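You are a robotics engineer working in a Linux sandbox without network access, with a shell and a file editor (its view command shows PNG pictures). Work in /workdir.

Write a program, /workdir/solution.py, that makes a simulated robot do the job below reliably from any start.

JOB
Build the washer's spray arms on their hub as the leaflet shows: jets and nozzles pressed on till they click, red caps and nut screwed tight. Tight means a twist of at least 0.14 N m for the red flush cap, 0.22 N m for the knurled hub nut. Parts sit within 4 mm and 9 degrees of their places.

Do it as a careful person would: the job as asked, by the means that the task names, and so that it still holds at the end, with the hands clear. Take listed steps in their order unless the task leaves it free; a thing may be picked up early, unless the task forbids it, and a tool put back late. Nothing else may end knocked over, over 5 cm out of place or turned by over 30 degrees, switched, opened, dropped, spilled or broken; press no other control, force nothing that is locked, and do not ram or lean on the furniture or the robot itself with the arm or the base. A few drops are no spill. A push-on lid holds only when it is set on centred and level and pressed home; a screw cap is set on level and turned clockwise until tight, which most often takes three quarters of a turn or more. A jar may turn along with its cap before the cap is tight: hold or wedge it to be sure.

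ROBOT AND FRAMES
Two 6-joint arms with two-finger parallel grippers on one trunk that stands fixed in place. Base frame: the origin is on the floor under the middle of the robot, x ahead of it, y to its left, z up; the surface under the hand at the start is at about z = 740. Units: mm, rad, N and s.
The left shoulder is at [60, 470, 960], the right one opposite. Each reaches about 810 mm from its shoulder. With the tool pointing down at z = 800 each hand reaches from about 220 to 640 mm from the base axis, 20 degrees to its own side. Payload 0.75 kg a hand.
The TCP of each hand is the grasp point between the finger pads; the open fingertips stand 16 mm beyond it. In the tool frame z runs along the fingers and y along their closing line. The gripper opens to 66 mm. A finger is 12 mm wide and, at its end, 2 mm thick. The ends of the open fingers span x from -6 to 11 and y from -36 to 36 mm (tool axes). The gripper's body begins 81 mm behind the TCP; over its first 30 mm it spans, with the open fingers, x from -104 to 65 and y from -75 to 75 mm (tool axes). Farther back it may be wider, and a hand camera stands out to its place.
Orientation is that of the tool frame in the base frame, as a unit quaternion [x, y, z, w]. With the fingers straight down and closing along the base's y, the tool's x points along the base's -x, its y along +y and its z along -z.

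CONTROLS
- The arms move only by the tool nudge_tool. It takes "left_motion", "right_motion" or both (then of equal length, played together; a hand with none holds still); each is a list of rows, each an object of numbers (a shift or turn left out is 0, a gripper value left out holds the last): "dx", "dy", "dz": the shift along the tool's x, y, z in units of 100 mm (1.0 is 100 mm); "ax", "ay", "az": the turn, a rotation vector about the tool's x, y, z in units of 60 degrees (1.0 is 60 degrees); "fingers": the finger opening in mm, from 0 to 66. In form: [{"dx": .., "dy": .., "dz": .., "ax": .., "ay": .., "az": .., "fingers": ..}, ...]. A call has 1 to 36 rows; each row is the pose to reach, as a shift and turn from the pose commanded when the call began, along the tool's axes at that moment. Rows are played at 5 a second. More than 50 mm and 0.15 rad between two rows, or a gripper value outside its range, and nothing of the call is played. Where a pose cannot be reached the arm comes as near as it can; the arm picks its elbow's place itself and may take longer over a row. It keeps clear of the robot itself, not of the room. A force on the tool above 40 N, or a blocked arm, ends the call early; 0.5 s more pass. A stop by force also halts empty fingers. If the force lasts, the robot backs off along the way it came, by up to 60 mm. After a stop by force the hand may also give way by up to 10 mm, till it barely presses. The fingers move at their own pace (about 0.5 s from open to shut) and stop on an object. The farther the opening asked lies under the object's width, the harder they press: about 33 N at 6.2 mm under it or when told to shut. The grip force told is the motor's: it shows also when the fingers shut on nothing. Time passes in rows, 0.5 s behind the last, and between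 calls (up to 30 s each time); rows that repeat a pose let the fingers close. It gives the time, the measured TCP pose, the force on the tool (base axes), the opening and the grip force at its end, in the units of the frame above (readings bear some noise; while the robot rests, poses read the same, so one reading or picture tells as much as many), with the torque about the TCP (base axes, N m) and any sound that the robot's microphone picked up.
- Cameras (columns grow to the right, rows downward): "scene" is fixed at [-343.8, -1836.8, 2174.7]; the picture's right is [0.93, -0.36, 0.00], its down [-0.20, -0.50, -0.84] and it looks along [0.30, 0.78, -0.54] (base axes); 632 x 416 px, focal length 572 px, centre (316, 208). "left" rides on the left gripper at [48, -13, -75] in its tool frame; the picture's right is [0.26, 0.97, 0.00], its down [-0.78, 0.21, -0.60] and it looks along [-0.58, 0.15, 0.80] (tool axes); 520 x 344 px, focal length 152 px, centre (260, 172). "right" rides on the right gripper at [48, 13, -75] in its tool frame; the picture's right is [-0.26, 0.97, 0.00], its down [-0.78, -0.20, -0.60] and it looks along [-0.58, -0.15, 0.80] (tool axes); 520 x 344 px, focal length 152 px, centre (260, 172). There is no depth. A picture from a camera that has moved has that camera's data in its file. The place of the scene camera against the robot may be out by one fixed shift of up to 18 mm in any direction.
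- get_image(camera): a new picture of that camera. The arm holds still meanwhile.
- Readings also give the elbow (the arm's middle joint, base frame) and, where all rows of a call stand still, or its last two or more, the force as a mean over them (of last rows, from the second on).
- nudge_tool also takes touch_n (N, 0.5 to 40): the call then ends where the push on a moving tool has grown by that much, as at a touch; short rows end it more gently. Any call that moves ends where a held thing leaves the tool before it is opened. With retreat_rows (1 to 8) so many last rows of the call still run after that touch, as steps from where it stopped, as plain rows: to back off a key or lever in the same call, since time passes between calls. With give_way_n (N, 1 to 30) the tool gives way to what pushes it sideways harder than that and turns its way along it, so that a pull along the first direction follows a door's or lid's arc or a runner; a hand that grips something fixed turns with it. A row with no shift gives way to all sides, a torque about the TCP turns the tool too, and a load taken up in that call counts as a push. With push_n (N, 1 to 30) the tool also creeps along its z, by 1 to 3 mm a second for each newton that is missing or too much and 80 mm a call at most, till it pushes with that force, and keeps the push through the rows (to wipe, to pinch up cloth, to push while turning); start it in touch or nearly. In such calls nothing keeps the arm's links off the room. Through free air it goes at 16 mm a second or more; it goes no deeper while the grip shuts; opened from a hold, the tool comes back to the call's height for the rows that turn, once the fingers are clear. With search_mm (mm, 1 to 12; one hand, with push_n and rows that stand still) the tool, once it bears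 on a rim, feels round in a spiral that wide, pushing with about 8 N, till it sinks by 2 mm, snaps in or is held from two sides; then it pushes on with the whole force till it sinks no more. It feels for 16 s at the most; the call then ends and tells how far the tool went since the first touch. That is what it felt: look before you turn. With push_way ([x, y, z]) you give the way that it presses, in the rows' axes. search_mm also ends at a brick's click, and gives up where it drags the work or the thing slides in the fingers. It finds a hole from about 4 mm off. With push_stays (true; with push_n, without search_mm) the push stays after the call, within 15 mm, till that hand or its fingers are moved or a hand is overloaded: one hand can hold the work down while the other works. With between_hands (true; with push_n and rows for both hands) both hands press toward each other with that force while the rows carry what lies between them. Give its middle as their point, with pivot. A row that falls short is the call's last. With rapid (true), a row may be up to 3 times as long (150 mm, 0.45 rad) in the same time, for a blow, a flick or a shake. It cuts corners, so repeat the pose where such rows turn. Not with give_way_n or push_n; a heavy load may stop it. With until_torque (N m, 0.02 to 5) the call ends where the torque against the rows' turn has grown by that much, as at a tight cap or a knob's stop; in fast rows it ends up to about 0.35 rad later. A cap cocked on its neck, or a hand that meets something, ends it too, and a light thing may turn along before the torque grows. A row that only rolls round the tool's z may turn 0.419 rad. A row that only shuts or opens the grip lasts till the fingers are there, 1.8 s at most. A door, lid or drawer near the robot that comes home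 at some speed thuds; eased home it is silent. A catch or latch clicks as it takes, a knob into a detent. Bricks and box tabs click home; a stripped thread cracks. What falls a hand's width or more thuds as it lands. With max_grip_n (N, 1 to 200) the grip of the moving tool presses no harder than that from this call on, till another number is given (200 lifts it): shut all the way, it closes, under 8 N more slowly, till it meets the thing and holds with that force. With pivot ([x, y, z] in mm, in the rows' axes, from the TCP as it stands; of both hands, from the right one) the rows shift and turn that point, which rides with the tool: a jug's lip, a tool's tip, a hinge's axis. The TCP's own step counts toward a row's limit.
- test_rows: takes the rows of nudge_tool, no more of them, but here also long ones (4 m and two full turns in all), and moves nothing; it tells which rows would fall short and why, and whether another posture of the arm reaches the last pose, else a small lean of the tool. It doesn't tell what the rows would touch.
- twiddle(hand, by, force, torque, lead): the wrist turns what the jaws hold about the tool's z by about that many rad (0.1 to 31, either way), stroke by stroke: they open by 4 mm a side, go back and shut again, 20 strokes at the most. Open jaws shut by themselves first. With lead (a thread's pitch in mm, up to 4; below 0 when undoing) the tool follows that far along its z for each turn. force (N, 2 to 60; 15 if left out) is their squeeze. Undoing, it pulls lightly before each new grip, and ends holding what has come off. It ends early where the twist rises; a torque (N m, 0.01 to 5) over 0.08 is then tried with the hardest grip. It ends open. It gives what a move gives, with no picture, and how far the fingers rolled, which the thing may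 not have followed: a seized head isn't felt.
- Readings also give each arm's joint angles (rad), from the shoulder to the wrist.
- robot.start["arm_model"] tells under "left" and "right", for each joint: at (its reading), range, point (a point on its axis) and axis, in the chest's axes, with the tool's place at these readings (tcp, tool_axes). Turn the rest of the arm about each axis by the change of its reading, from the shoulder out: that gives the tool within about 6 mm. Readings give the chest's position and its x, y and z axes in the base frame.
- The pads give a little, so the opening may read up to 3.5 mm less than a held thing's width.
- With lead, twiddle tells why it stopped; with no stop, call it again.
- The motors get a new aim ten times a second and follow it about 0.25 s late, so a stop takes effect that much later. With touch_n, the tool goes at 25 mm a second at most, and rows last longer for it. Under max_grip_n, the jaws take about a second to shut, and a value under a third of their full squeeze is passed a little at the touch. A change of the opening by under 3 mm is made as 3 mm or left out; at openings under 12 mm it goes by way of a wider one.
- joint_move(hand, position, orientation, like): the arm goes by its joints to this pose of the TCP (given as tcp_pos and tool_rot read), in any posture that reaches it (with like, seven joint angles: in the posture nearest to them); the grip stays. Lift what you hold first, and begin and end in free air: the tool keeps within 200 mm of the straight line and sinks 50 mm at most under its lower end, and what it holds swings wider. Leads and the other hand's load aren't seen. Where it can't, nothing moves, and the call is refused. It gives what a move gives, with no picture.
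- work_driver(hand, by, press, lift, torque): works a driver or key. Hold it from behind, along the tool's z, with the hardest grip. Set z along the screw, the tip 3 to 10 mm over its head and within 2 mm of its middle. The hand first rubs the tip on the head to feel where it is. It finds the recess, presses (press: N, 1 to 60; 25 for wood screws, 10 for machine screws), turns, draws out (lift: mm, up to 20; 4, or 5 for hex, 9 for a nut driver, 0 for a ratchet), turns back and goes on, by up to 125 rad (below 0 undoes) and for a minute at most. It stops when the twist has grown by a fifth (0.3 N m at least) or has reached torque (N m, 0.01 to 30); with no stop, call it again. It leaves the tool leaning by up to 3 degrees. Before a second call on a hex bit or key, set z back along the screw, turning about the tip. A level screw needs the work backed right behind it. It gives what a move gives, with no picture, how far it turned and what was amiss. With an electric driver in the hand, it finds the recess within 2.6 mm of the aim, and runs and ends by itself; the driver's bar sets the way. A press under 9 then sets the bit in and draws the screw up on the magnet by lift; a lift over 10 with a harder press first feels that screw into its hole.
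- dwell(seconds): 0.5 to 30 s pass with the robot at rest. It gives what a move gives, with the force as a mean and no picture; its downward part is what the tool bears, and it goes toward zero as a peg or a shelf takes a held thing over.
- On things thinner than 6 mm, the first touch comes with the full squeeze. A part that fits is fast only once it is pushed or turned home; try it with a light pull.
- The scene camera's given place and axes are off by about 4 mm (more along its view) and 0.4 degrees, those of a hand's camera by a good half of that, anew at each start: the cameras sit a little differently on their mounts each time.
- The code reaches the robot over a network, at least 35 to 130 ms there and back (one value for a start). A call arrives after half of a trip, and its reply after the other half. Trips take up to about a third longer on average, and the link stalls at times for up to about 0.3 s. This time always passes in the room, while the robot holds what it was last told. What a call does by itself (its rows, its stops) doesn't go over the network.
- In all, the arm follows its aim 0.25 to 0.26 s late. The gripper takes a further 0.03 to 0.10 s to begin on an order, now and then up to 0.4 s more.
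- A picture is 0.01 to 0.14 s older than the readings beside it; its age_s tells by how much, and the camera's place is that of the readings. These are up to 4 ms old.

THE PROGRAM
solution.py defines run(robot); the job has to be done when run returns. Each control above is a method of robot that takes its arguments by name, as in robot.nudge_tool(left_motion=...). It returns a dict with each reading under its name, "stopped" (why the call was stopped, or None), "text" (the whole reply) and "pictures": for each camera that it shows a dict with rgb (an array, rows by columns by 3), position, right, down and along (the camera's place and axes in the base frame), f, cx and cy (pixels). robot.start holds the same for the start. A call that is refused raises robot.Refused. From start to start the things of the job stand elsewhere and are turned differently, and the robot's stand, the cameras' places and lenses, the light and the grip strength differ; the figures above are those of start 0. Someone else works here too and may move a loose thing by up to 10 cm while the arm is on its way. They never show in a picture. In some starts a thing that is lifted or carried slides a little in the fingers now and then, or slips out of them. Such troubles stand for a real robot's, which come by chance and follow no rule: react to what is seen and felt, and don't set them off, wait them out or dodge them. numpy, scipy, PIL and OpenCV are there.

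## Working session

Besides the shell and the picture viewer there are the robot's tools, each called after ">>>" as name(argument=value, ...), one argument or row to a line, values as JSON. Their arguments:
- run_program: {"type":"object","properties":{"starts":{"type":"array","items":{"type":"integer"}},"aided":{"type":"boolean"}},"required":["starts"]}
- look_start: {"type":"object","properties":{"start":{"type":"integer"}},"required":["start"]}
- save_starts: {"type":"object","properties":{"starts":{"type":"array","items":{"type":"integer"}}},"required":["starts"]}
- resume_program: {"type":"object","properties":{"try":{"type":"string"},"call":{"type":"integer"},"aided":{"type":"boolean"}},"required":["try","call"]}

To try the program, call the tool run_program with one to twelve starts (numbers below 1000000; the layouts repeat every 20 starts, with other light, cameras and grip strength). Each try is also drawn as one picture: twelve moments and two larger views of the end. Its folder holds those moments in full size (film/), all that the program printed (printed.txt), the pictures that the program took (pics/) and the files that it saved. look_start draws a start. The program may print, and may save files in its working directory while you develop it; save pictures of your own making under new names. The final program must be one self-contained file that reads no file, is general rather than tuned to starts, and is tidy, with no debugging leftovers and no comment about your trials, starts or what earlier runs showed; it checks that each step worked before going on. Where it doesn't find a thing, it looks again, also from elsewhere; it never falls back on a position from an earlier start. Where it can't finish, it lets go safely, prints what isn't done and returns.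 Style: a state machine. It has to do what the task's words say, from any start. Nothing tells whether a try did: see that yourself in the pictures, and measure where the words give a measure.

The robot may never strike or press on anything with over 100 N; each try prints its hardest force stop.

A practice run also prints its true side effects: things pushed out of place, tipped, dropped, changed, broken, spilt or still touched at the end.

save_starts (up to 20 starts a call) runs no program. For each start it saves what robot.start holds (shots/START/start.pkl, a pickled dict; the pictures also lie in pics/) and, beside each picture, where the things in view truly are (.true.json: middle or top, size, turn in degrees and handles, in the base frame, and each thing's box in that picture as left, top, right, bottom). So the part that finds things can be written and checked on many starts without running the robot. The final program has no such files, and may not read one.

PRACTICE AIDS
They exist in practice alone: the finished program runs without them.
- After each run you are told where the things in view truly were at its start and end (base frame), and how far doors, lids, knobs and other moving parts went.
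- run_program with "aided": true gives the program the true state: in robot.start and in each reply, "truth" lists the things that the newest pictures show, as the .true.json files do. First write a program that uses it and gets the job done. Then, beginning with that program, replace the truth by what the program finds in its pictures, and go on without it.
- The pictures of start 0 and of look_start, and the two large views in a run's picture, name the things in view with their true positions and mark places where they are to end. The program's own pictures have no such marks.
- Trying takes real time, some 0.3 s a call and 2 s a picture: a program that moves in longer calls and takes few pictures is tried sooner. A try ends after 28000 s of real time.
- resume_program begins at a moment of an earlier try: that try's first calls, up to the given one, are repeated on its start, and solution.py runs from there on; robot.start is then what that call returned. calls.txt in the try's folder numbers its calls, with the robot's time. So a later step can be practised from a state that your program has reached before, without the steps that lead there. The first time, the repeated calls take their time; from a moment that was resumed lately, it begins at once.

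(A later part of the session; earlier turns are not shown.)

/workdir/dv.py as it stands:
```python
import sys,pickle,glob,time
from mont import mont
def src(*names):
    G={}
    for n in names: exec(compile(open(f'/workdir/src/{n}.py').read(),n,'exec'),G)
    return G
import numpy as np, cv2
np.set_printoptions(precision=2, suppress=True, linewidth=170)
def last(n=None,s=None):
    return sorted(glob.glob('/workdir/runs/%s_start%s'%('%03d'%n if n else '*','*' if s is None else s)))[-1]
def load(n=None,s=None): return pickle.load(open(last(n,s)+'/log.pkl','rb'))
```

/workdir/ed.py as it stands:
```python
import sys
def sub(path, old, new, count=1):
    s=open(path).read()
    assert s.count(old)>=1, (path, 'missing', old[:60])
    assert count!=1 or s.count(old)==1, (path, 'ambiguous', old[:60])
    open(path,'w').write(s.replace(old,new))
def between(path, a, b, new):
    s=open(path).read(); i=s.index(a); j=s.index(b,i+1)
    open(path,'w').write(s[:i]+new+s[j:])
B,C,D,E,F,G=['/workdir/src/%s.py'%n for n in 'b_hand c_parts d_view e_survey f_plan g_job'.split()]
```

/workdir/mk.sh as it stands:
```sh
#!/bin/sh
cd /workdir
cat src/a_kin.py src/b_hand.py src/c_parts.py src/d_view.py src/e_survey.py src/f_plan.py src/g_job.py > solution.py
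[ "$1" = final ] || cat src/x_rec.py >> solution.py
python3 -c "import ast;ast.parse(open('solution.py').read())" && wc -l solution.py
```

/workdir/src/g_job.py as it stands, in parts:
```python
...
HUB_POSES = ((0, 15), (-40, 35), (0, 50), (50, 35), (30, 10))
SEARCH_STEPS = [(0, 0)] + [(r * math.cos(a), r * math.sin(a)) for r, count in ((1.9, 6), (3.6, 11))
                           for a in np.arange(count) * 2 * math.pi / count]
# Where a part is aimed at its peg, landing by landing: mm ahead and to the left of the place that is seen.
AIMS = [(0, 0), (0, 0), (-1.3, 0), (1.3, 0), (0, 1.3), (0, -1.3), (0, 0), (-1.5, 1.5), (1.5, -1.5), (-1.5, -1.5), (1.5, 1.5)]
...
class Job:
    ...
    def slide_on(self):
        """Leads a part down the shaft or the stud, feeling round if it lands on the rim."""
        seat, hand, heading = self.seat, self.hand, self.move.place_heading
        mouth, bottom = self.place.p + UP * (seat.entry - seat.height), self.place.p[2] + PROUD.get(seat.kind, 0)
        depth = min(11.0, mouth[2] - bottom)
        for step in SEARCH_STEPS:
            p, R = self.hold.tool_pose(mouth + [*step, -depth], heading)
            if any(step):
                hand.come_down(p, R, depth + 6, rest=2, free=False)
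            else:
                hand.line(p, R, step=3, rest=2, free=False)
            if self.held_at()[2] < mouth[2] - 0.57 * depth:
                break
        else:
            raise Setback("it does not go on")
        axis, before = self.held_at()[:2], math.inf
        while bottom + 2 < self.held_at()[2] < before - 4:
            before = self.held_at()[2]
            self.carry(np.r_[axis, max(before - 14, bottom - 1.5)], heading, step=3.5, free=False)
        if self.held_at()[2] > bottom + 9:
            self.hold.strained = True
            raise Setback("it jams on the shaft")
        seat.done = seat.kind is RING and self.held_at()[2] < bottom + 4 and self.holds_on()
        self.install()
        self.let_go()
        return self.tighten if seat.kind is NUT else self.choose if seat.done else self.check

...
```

```bash
cd /workdir && cat tr.py; python3 tr.py 56 69 2>&1 | cut -c1-170 | grep -n "slide_on\|line_up" | head -30
```

```text
# trace: tr.py run start [from_call to_call] [-d drives] [-a adjusts]
from dv import *
from scipy.spatial.transform import Rotation as Rot
a=[x for x in sys.argv[1:] if not x.startswith('-')]; fl=''.join(x for x in sys.argv[1:] if x.startswith('-'))
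L,N=load(int(a[0]),int(a[1])); lo=int(a[2]) if len(a)>2 else 0; hi=int(a[3]) if len(a)>3 else 10**9
def tm(i):
    while not isinstance(L[i][2],dict) or 'time_s' not in L[i][2]: i-=1
    return L[i][2]['time_s']
f=lambda v,n=1:'['+' '.join('%.*f'%(n,x) for x in v)+']'
rv=lambda R:f(np.degrees(Rot.from_matrix(R).as_rotvec()))
hold=None
TOP='survey choose fetch put_down line_up slide_on press start_thread tighten search recover finish inspect check set_on set_aside take_up square_up stand_up'.split()
for i,tag,k in N:
    if 'hold' in k: hold=k['hold']
    if not lo<=i<=hi: continue
    if tag=='drive':
        if 'd' in fl:
            p,R=k['pose']; g,Rg=k['goal']
            print('   %d drive'%i,k['hand'][0],'at',f(p+(R@hold[0] if hold else 0)),'miss',f(p-g),rv(R@Rg.T),'F',f(k['force'],0),'T',f(k['torque'],2),'op %.1f'%k['opening'],'' if k['push'] is None else 'push %.0f'%np.linalg.norm(k['push']),L[i][2].get('heard','') if isinstance(L[i][2],dict) else L[i][2])
    elif tag=='adjust':
        if 'a' in fl:
            for b,c in zip(k['before'],k['after']): print('   %d adj'%i,c[0],f(c[1]),'moved',f(c[1]-b[1]),rv(c[2]@b[2].T),'m %.2f'%c[3])
    elif tag[0]=='!': print(i,'%.0fs'%tm(i),tag,k['error'][:150])
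    elif tag[0]=='>' and (tag[1:] in TOP or 's' in fl):
        if tag=='>choose' and 's' not in fl: continue
        m=k['move']
        print(i,'%.0fs'%tm(i),tag,k['args'] and f(k['args']) or '',k['hand'][0],'seat',k['seat'],*([k['part'][0],f(k['part'][1]),'cost %.1f %s tilt %.0f pick %.0f place'%(m[0],m[1],np.degrees(m[2]),np.degrees(m[3])),f(m[4][1]),'%.0f'%np.degrees(m[5])] if tag=='>fetch' else []))
    elif tag=='<look_at_load' and 'a' in fl: print('   %d hold'%i,f(k['hold'][0]),rv(k['hold'][1]))
3:84 192s >line_up  l seat 0
4:89 198s >slide_on  l seat 0
12:146 304s >line_up  l seat 1
13:153 318s >slide_on  l seat 1
14:171 361s !slide_on Setback('it does not go on')
16:173 364s >line_up  l seat 1
17:180 374s >slide_on  l seat 1
18:198 418s !slide_on Setback('it does not go on')
20:200 420s >line_up  l seat 1
21:208 432s >slide_on  l seat 1
22:226 474s !slide_on Setback('it does not go on')
24:228 476s >line_up  l seat 1
25:233 483s >slide_on  l seat 1
26:251 527s !slide_on Setback('it does not go on')
28:253 530s >line_up  l seat 1
29:258 536s >slide_on  l seat 1
32:280 570s >line_up  l seat 2
37:310 620s >line_up  r seat 3
42:336 663s >line_up  l seat 4
47:366 713s >line_up  r seat 5
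52:393 757s >line_up  l seat 6
59:567 1017s >line_up  r seat 7
64:733 1262s >line_up  r seat 8
65:740 1273s >slide_on  r seat 8
68:759 1302s >line_up  r seat 9
69:764 1311s >slide_on  r seat 9
72:782 1346s >line_up  l seat 10
77:810 1395s >line_up  r seat 11
82:836 1433s >line_up  r seat 12
87:861 1476s >line_up  l seat 13
```

```bash
cd /workdir && python3 tr.py 56 69 135 182 -d -a 2>&1 | cut -c1-170 | head -75;  python3 tr.py 56 69 251 270 -d -a 2>&1 | cut -c1-170
```

```text
   135 drive r at [279.0 41.5 768.4] miss [-0.5 -1.0 -1.1] [-0.1 0.2 -0.0] F [4 11 -3] T [-0.06 0.06 -0.05] op 31.9  
135 280s >fetch  r seat 1 wash arm [464.1 248.9 740.0] cost 2.5 left tilt 24 pick 0 place [465.6 2.6 779.0] 270
   137 drive r at [297.5 -519.8 1001.3] miss [-2.5 0.2 1.3] [-0.1 -0.1 0.2] F [4 -0 2] T [-0.02 0.07 -0.02] op 31.9  
   138 drive l at [464.2 246.6 850.6] miss [1.4 -2.3 -1.5] [0.2 -0.1 0.0] F [-4 3 1] T [0.03 0.08 -0.01] op 65.6  
   139 adj wash arm [463.2 247.7 740.7] moved [-0.2 0.2 0.7] [0.0 -0.0 0.2] m 0.98
   140 drive l at [459.8 248.6 809.7] miss [-2.1 1.0 -2.1] [-0.1 0.6 0.2] F [-1 0 2] T [0.08 0.02 0.03] op 65.6  
   141 adj wash arm [463.4 247.6 740.8] moved [0.2 -0.1 0.2] [0.0 -0.0 -0.0] m 0.96
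   142 drive l at [462.6 248.7 770.3] miss [0.5 1.1 0.3] [0.2 -0.0 -0.0] F [-0 -0 2] T [0.06 0.03 -0.06] op 65.6  
   143 drive l at [462.0 248.9 763.9] miss [-0.1 1.3 -1.0] [0.2 0.1 0.1] F [1 0 2] T [0.04 0.05 0.00] op 65.6  
   145 drive l at [462.2 248.4 763.9] miss [0.2 -0.2 -0.0] [-0.0 -0.0 -0.1] F [1 -1 0] T [0.07 0.33 -0.01] op 51.5  
   146 drive l at [461.9 249.4 752.9] miss [-1.3 0.6 -2.9] [0.3 0.6 -0.2] F [1 -2 -6] T [-0.02 -0.03 0.00] op 51.5  
146 304s >line_up  l seat 1
   147 drive l at [511.6 13.3 895.0] miss [0.1 2.6 -2.0] [0.5 0.0 0.1] F [-8 7 -2] T [0.11 0.06 0.04] op 51.5  
   148 adj wash arm [511.9 14.1 895.2] moved [-0.4 -0.1 0.5] [-0.8 0.4 -0.2] m 0.62
   148 adj wash arm [512.1 13.6 894.7] moved [-0.2 -0.7 4.0] [-0.4 0.0 -0.1] m 0.72
   148 adj wash arm [511.5 13.9 895.7] moved [-0.8 -0.3 -3.0] [-1.3 0.8 -0.5] m 0.60
   148 adj wash arm [513.6 17.3 887.9] moved [1.3 3.0 1.3] [0.3 -0.4 1.8] m 0.18
   148 adj wash arm [511.6 13.2 905.1] moved [-0.7 -1.1 2.5] [-0.2 0.6 -2.2] m 0.23
   148 adj wash arm [510.1 14.9 882.1] moved [-2.1 0.7 -0.5] [-2.4 -0.4 -0.2] m 0.18
   148 adj wash arm [509.8 13.4 880.3] moved [-2.5 -0.8 1.6] [1.4 -0.3 -0.8] m 0.19
   148 hold [7.8 -0.4 21.2] [0.2 -156.8 -0.6]
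   148 adj hub [466.9 0.3 740.3] moved [1.2 -2.2 0.3] [-0.0 0.0 -0.0] m 0.92
   149 drive l at [467.0 0.8 878.0] miss [0.3 0.4 -5.3] [0.1 0.3 0.2] F [11 -10 -2] T [0.01 0.07 -0.05] op 51.5  
   150 adj wash arm [467.4 2.1 877.5] moved [-0.4 -0.2 0.6] [-0.8 0.5 -0.3] m 0.51
   150 adj wash arm [467.6 2.0 876.9] moved [-0.2 -0.4 4.0] [-0.7 0.3 -0.3] m 0.61
   150 adj wash arm [467.8 4.1 879.3] moved [-0.1 1.7 -1.6] [-0.6 -0.7 -1.2] m 0.24
   150 adj wash arm [469.8 3.5 869.8] moved [2.0 1.2 0.9] [-1.6 -0.3 0.5] m 0.17
   150 adj wash arm [467.7 -0.9 885.3] moved [-0.1 -3.3 0.4] [0.6 0.7 0.8] m 0.27
   150 adj wash arm [467.5 3.1 864.4] moved [-0.4 0.7 -0.5] [-2.5 -0.1 -1.3] m 0.12
   150 adj wash arm [467.2 1.0 862.7] moved [-0.7 -1.4 1.8] [-3.1 -0.3 -0.9] m 0.12
   150 hold [7.7 -0.4 21.2] [0.2 -156.8 -0.8]
   150 adj hub [466.7 0.7 740.2] moved [1.1 -1.9 0.2] [-0.0 0.0 -0.0] m 0.95
   151 drive l at [466.3 2.2 853.4] miss [-0.3 1.3 -5.8] [0.5 0.3 0.2] F [3 -1 -0] T [0.06 0.04 0.02] op 51.5  
   152 drive l at [465.7 4.0 854.4] miss [-0.8 3.1 -4.8] [0.6 0.6 0.0] F [-7 7 -2] T [-0.05 0.02 0.02] op 51.5  
   153 drive l at [467.4 -0.2 859.5] miss [0.6 -0.9 0.3] [-0.0 -0.1 0.0] F [1 -1 1] T [0.10 0.02 0.03] op 51.5  
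153 318s >slide_on  l seat 1
   154 drive l at [467.5 -2.3 854.3] miss [0.7 -2.7 10.1] [-0.7 -0.4 0.0] F [-1 2 8] T [0.23 0.21 -0.04] op 51.5  
   155 drive l at [467.6 -2.3 854.3] miss [-1.1 -2.7 10.1] [-0.7 -0.2 -0.1] F [-1 2 9] T [0.22 0.27 -0.03] op 51.5  
   156 drive l at [467.5 0.3 854.1] miss [-0.2 -1.8 9.9] [-0.7 -0.1 0.3] F [-4 5 9] T [0.12 0.17 0.03] op 51.5  
   157 drive l at [467.5 0.4 854.2] miss [1.7 -1.6 10.0] [-0.8 -0.3 0.1] F [0 1 10] T [0.29 0.31 -0.02] op 51.5  
   158 drive l at [467.6 -1.1 854.1] miss [2.6 -1.5 9.9] [-0.8 -0.5 0.2] F [3 -2 11] T [0.31 0.23 -0.03] op 51.5  
   159 drive l at [467.6 -2.2 854.3] miss [1.8 -1.0 10.1] [-0.6 -0.2 0.4] F [2 0 9] T [0.17 0.19 -0.05] op 51.5  
   160 drive l at [467.6 -2.8 854.2] miss [-0.1 -1.7 10.0] [-0.6 -0.3 -0.1] F [-2 3 8] T [0.19 0.27 -0.08] op 51.5  
   161 drive l at [467.7 -2.7 854.2] miss [-2.6 -3.2 9.9] [-0.5 0.2 -0.4] F [-5 5 8] T [0.15 0.25 0.03] op 51.5  
   162 drive l at [467.7 -0.8 854.1] miss [-2.1 -3.3 9.9] [-0.6 -0.1 -0.1] F [-2 2 7] T [0.21 0.24 -0.03] op 51.5  
   163 drive l at [467.4 -0.1 854.1] miss [-0.8 -3.8 9.9] [-0.7 -0.2 -0.2] F [0 1 10] T [0.23 0.25 -0.01] op 51.5  
   164 drive l at [467.6 2.1 854.1] miss [1.3 -1.8 9.9] [-0.8 -0.2 0.2] F [1 1 9] T [0.20 0.21 -0.05] op 51.5  
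   165 drive l at [467.4 4.6 854.0] miss [2.9 1.4 9.7] [-0.5 -0.3 0.5] F [-5 7 6] T [0.08 0.15 -0.02] op 51.5  
   166 drive l at [465.7 2.0 851.8] miss [2.3 0.4 7.5] [-0.4 -0.4 0.1] F [2 1 11] T [0.38 0.30 -0.11] op 51.5  
   167 drive l at [466.8 0.8 853.4] miss [3.4 1.3 9.1] [-0.3 -0.4 0.4] F [3 1 11] T [0.38 0.29 -0.10] op 51.5  
   168 drive l at [467.9 -2.7 853.9] miss [3.4 -0.4 9.7] [-0.7 -0.5 0.6] F [3 -1 10] T [0.24 0.21 -0.09] op 51.5  
   169 drive l at [467.8 -2.7 853.9] miss [1.6 0.3 9.7] [-0.3 -0.1 0.1] F [-0 3 9] T [0.20 0.24 -0.05] op 51.5  
   170 drive l at [467.9 -2.8 853.8] miss [-0.2 -0.1 9.5] [-0.4 0.4 -0.2] F [1 3 12] T [0.26 0.35 -0.07] op 51.5  
   171 drive l at [467.9 -2.8 853.8] miss [-1.8 -1.4 9.5] [-0.5 0.0 -0.1] F [-1 3 11] T [0.25 0.37 -0.06] op 51.5  
171 361s !slide_on Setback('it does not go on')
171 361s >recover  l seat 1
   172 drive l at [467.2 -1.6 854.9] miss [-0.6 1.0 1.1] [0.3 0.0 -0.2] F [-5 4 -3] T [-0.10 -0.02 0.00] op 51.5  
   173 drive l at [466.8 -1.5 891.3] miss [-0.3 0.1 0.2] [0.2 0.4 -0.1] F [2 -1 -6] T [-0.08 -0.05 -0.02] op 51.5  
173 364s >line_up  l seat 1
   174 drive l at [510.7 13.6 899.5] miss [1.4 1.0 2.5] [0.1 -0.2 -0.1] F [-10 8 -3] T [-0.10 -0.02 -0.07] op 51.5  
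   175 adj wash arm [511.0 14.7 899.2] moved [-0.5 -0.0 0.5] [-0.6 0.7 -0.2] m 0.63
   175 adj wash arm [511.3 14.1 898.7] moved [-0.2 -0.7 4.0] [-0.4 0.1 -0.1] m 0.70
   175 adj wash arm [510.7 14.6 899.7] moved [-0.8 -0.2 -3.0] [-1.0 0.9 -0.4] m 0.57
   175 adj wash arm [512.6 17.6 892.2] moved [1.1 2.9 1.6] [0.1 -0.1 1.7] m 0.19
   175 adj wash arm [510.3 13.4 909.2] moved [-1.2 -1.3 2.5] [-0.6 0.2 -2.4] m 0.14
   175 adj wash arm [509.6 15.4 888.7] moved [-1.9 0.7 2.0] [-0.7 0.5 -0.4] m 0.23
   175 adj wash arm [509.2 13.9 884.1] moved [-2.3 -0.9 1.4] [1.2 -0.4 -0.8] m 0.18
   175 hold [7.9 -0.5 21.2] [0.0 -156.6 -1.0]
   175 adj hub [466.3 0.6 740.3] moved [0.7 -2.0 0.3] [-0.0 0.0 -0.0] m 0.95
   176 drive l at [466.2 -1.3 882.4] miss [-0.1 -1.8 -0.9] [-0.1 0.1 -0.0] F [11 -10 -2] T [0.03 -0.06 -0.07] op 51.5  
   177 adj wash arm [466.3 -0.4 882.2] moved [-0.6 -0.1 0.6] [-0.5 1.0 -0.2] m 0.58
   177 adj wash arm [466.7 -1.0 881.6] moved [-0.2 -0.7 4.0] [-0.3 0.1 -0.2] m 0.66
   177 adj wash arm [466.7 1.6 883.2] moved [-0.2 2.0 -2.4] [0.7 -0.2 -0.1] m 0.40
   177 adj wash arm [468.9 1.0 874.7] moved [2.0 1.3 1.1] [-1.4 -0.3 0.5] m 0.18
   177 adj wash arm [466.2 -1.7 891.5] moved [-0.7 -1.4 1.9] [0.4 0.1 -0.2] m 0.19
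   251 drive l at [467.8 -2.7 853.9] miss [-1.9 -0.9 9.6] [-0.5 0.3 -0.1] F [-8 10 12] T [0.03 0.17 0.08] op 51.5  
251 527s !slide_on Setback('it does not go on')
251 527s >recover  l seat 1
   252 drive l at [467.2 -2.4 857.4] miss [-0.5 0.2 3.5] [0.1 0.2 -0.2] F [-4 3 2] T [0.09 0.13 -0.06] op 51.5  
   253 drive l at [466.7 -1.8 890.3] miss [-0.5 0.5 -1.2] [0.1 0.1 0.1] F [3 -2 -5] T [-0.02 0.01 -0.09] op 51.5  
253 530s >line_up  l seat 1
   254 drive l at [511.9 12.0 893.1] miss [0.6 1.2 -3.9] [0.4 0.4 0.2] F [-10 8 -3] T [-0.06 -0.04 -0.02] op 51.5  
   255 adj wash arm [512.9 12.9 892.4] moved [-0.2 -0.3 0.4] [-0.3 -0.1 -0.2] m 0.67
   255 adj wash arm [512.9 12.6 892.0] moved [-0.1 -0.7 4.0] [-0.0 -0.1 -0.1] m 0.73
   255 adj wash arm [512.7 13.1 892.7] moved [-0.4 -0.2 -3.3] [-0.5 0.3 -0.2] m 0.61
   255 adj wash arm [514.5 16.0 885.0] moved [1.4 2.8 1.0] [0.8 -0.5 1.9] m 0.21
   255 adj wash arm [511.3 11.8 901.9] moved [-1.7 -1.4 1.9] [0.6 0.2 -3.1] m 0.24
   255 adj wash arm [511.0 13.8 879.5] moved [-2.1 0.5 -0.5] [-1.9 -0.3 -0.2] m 0.19
   255 adj wash arm [511.0 12.2 877.8] moved [-2.1 -1.0 1.8] [-0.8 -0.4 -0.3] m 0.18
   255 hold [7.7 -0.2 21.4] [0.3 -156.3 0.1]
   255 adj hub [466.8 0.3 740.3] moved [1.2 -2.2 0.3] [-0.0 0.0 -0.0] m 0.90
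   256 drive l at [467.6 -0.5 885.8] miss [0.8 -0.8 2.6] [-0.1 -0.2 -0.0] F [11 -10 -2] T [0.06 0.00 -0.04] op 51.5  
   257 adj wash arm [467.0 1.3 883.9] moved [-0.5 -0.1 0.5] [-0.2 0.8 -0.3] m 0.54
   257 adj wash arm [467.2 1.2 883.5] moved [-0.3 -0.3 4.1] [-0.1 0.6 -0.3] m 0.62
   257 adj wash arm [467.4 3.3 884.9] moved [-0.2 1.8 -2.5] [1.0 -0.3 -0.3] m 0.41
   257 adj wash arm [469.7 5.2 873.7] moved [2.2 3.7 -1.7] [-4.6 0.2 -0.7] m 0.14
   257 adj wash arm [466.6 0.3 892.6] moved [-0.9 -1.2 1.2] [0.2 0.4 -0.4] m 0.17
   257 adj wash arm [466.2 1.9 870.9] moved [-1.3 0.4 -0.6] [-2.0 -0.4 -0.7] m 0.11
   257 adj wash arm [466.2 0.1 869.1] moved [-1.3 -1.4 1.7] [-0.5 -0.3 -1.1] m 0.12
   257 hold [7.8 -0.5 21.2] [0.2 -156.2 -1.1]
   257 adj hub [466.7 0.7 740.2] moved [1.0 -1.9 0.2] [-0.0 0.0 -0.0] m 0.90
   258 drive l at [467.3 0.2 860.7] miss [0.6 -0.4 1.5] [-0.2 -0.1 0.0] F [-0 0 1] T [0.00 0.07 -0.05] op 51.5  
258 536s >slide_on  l seat 1
   259 drive l at [467.6 -2.1 854.1] miss [0.8 -2.4 9.8] [-0.8 -0.3 0.2] F [2 -1 11] T [0.36 0.26 -0.03] op 51.5  
   260 drive l at [467.6 -2.4 854.0] miss [-0.9 -2.8 9.7] [-0.7 0.1 0.1] F [1 0 12] T [0.37 0.33 -0.05] op 51.5  
   261 drive l at [467.7 -0.9 854.2] miss [0.0 -2.8 9.9] [-0.9 -0.1 0.3] F [2 -1 12] T [0.40 0.29 -0.07] op 51.5  
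   262 drive l at [464.8 3.2 844.7] miss [-0.9 0.9 0.5] [0.1 0.0 0.1] F [1 -0 1] T [0.12 0.01 0.02] op 51.5  
   263 drive l at [464.1 3.0 831.6] miss [-0.7 -0.2 0.9] [-0.0 0.0 -0.0] F [0 -0 2] T [0.09 0.07 0.03] op 51.5  
   264 drive l at [464.1 3.2 817.8] miss [-0.7 0.0 0.1] [-0.1 0.0 -0.1] F [1 -1 0] T [0.10 0.05 0.02] op 51.5  
   265 drive l at [463.9 3.0 804.5] miss [-0.9 -0.2 0.8] [-0.1 0.1 -0.2] F [1 -0 1] T [0.09 -0.01 0.00] op 51.5  
   266 drive l at [464.2 3.3 791.1] miss [-0.6 0.1 0.5] [0.0 0.1 0.0] F [2 -0 0] T [0.07 0.05 0.01] op 51.5  
   267 drive l at [464.5 2.9 780.6] miss [-0.3 -0.2 2.9] [-0.0 0.1 -0.1] F [-1 2 4] T [0.08 0.11 -0.03] op 51.5  
   268 drive l at [464.6 3.1 780.8] miss [0.1 0.2 0.2] [-0.0 0.0 -0.0] F [4 -3 -3] T [-0.02 0.09 -0.09] op 51.5  
   270 drive l at [465.3 3.7 828.0] miss [0.7 0.8 2.4] [-0.1 -0.2 0.1] F [1 -2 -4] T [-0.12 -0.06 -0.02] op 65.6  
270 558s >check  l seat 1
```

```bash
cd /workdir && cat > /tmp/e1.py <<'EOF'
from ed import *
sub(G, '''SEARCH_STEPS = [(0, 0)] + [(r * math.cos(a), r * math.sin(a)) for r, count in ((1.9, 6), (3.6, 11))
                           for a in np.arange(count) * 2 * math.pi / count]
''', '''# Where a part feels for the shaft, in mm from the place that is seen, and how much wider it does so, landing by landing.
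SEARCH_STEPS = np.array([(0, 0)] + [(r * math.cos(a), r * math.sin(a)) for r, count in ((1.9, 6), (3.6, 11))
                                    for a in np.arange(count) * 2 * math.pi / count])
SEARCH_WIDTHS = (1.0, 1.5, 1.25, 0.75)
''')
sub(G, '''        for step in SEARCH_STEPS:
''', '''        steps = SEARCH_STEPS * SEARCH_WIDTHS[seat.landings % len(SEARCH_WIDTHS)]
        seat.landings += 1
        for step in steps:
''')
EOF
PYTHONPATH=.:$PYTHONPATH python3 /tmp/e1.py; ./mk.sh; rm -rf old/src_057; cp -r src old/src_057; awk 'length>132 {print FILENAME": "FNR": "length}' src/[a-g]_*.py
```

```text
2203 solution.py
src/e_survey.py: 151: 135
src/e_survey.py: 179: 138
src/f_plan.py: 90: 134
src/g_job.py: 197: 134
src/g_job.py: 325: 134
```

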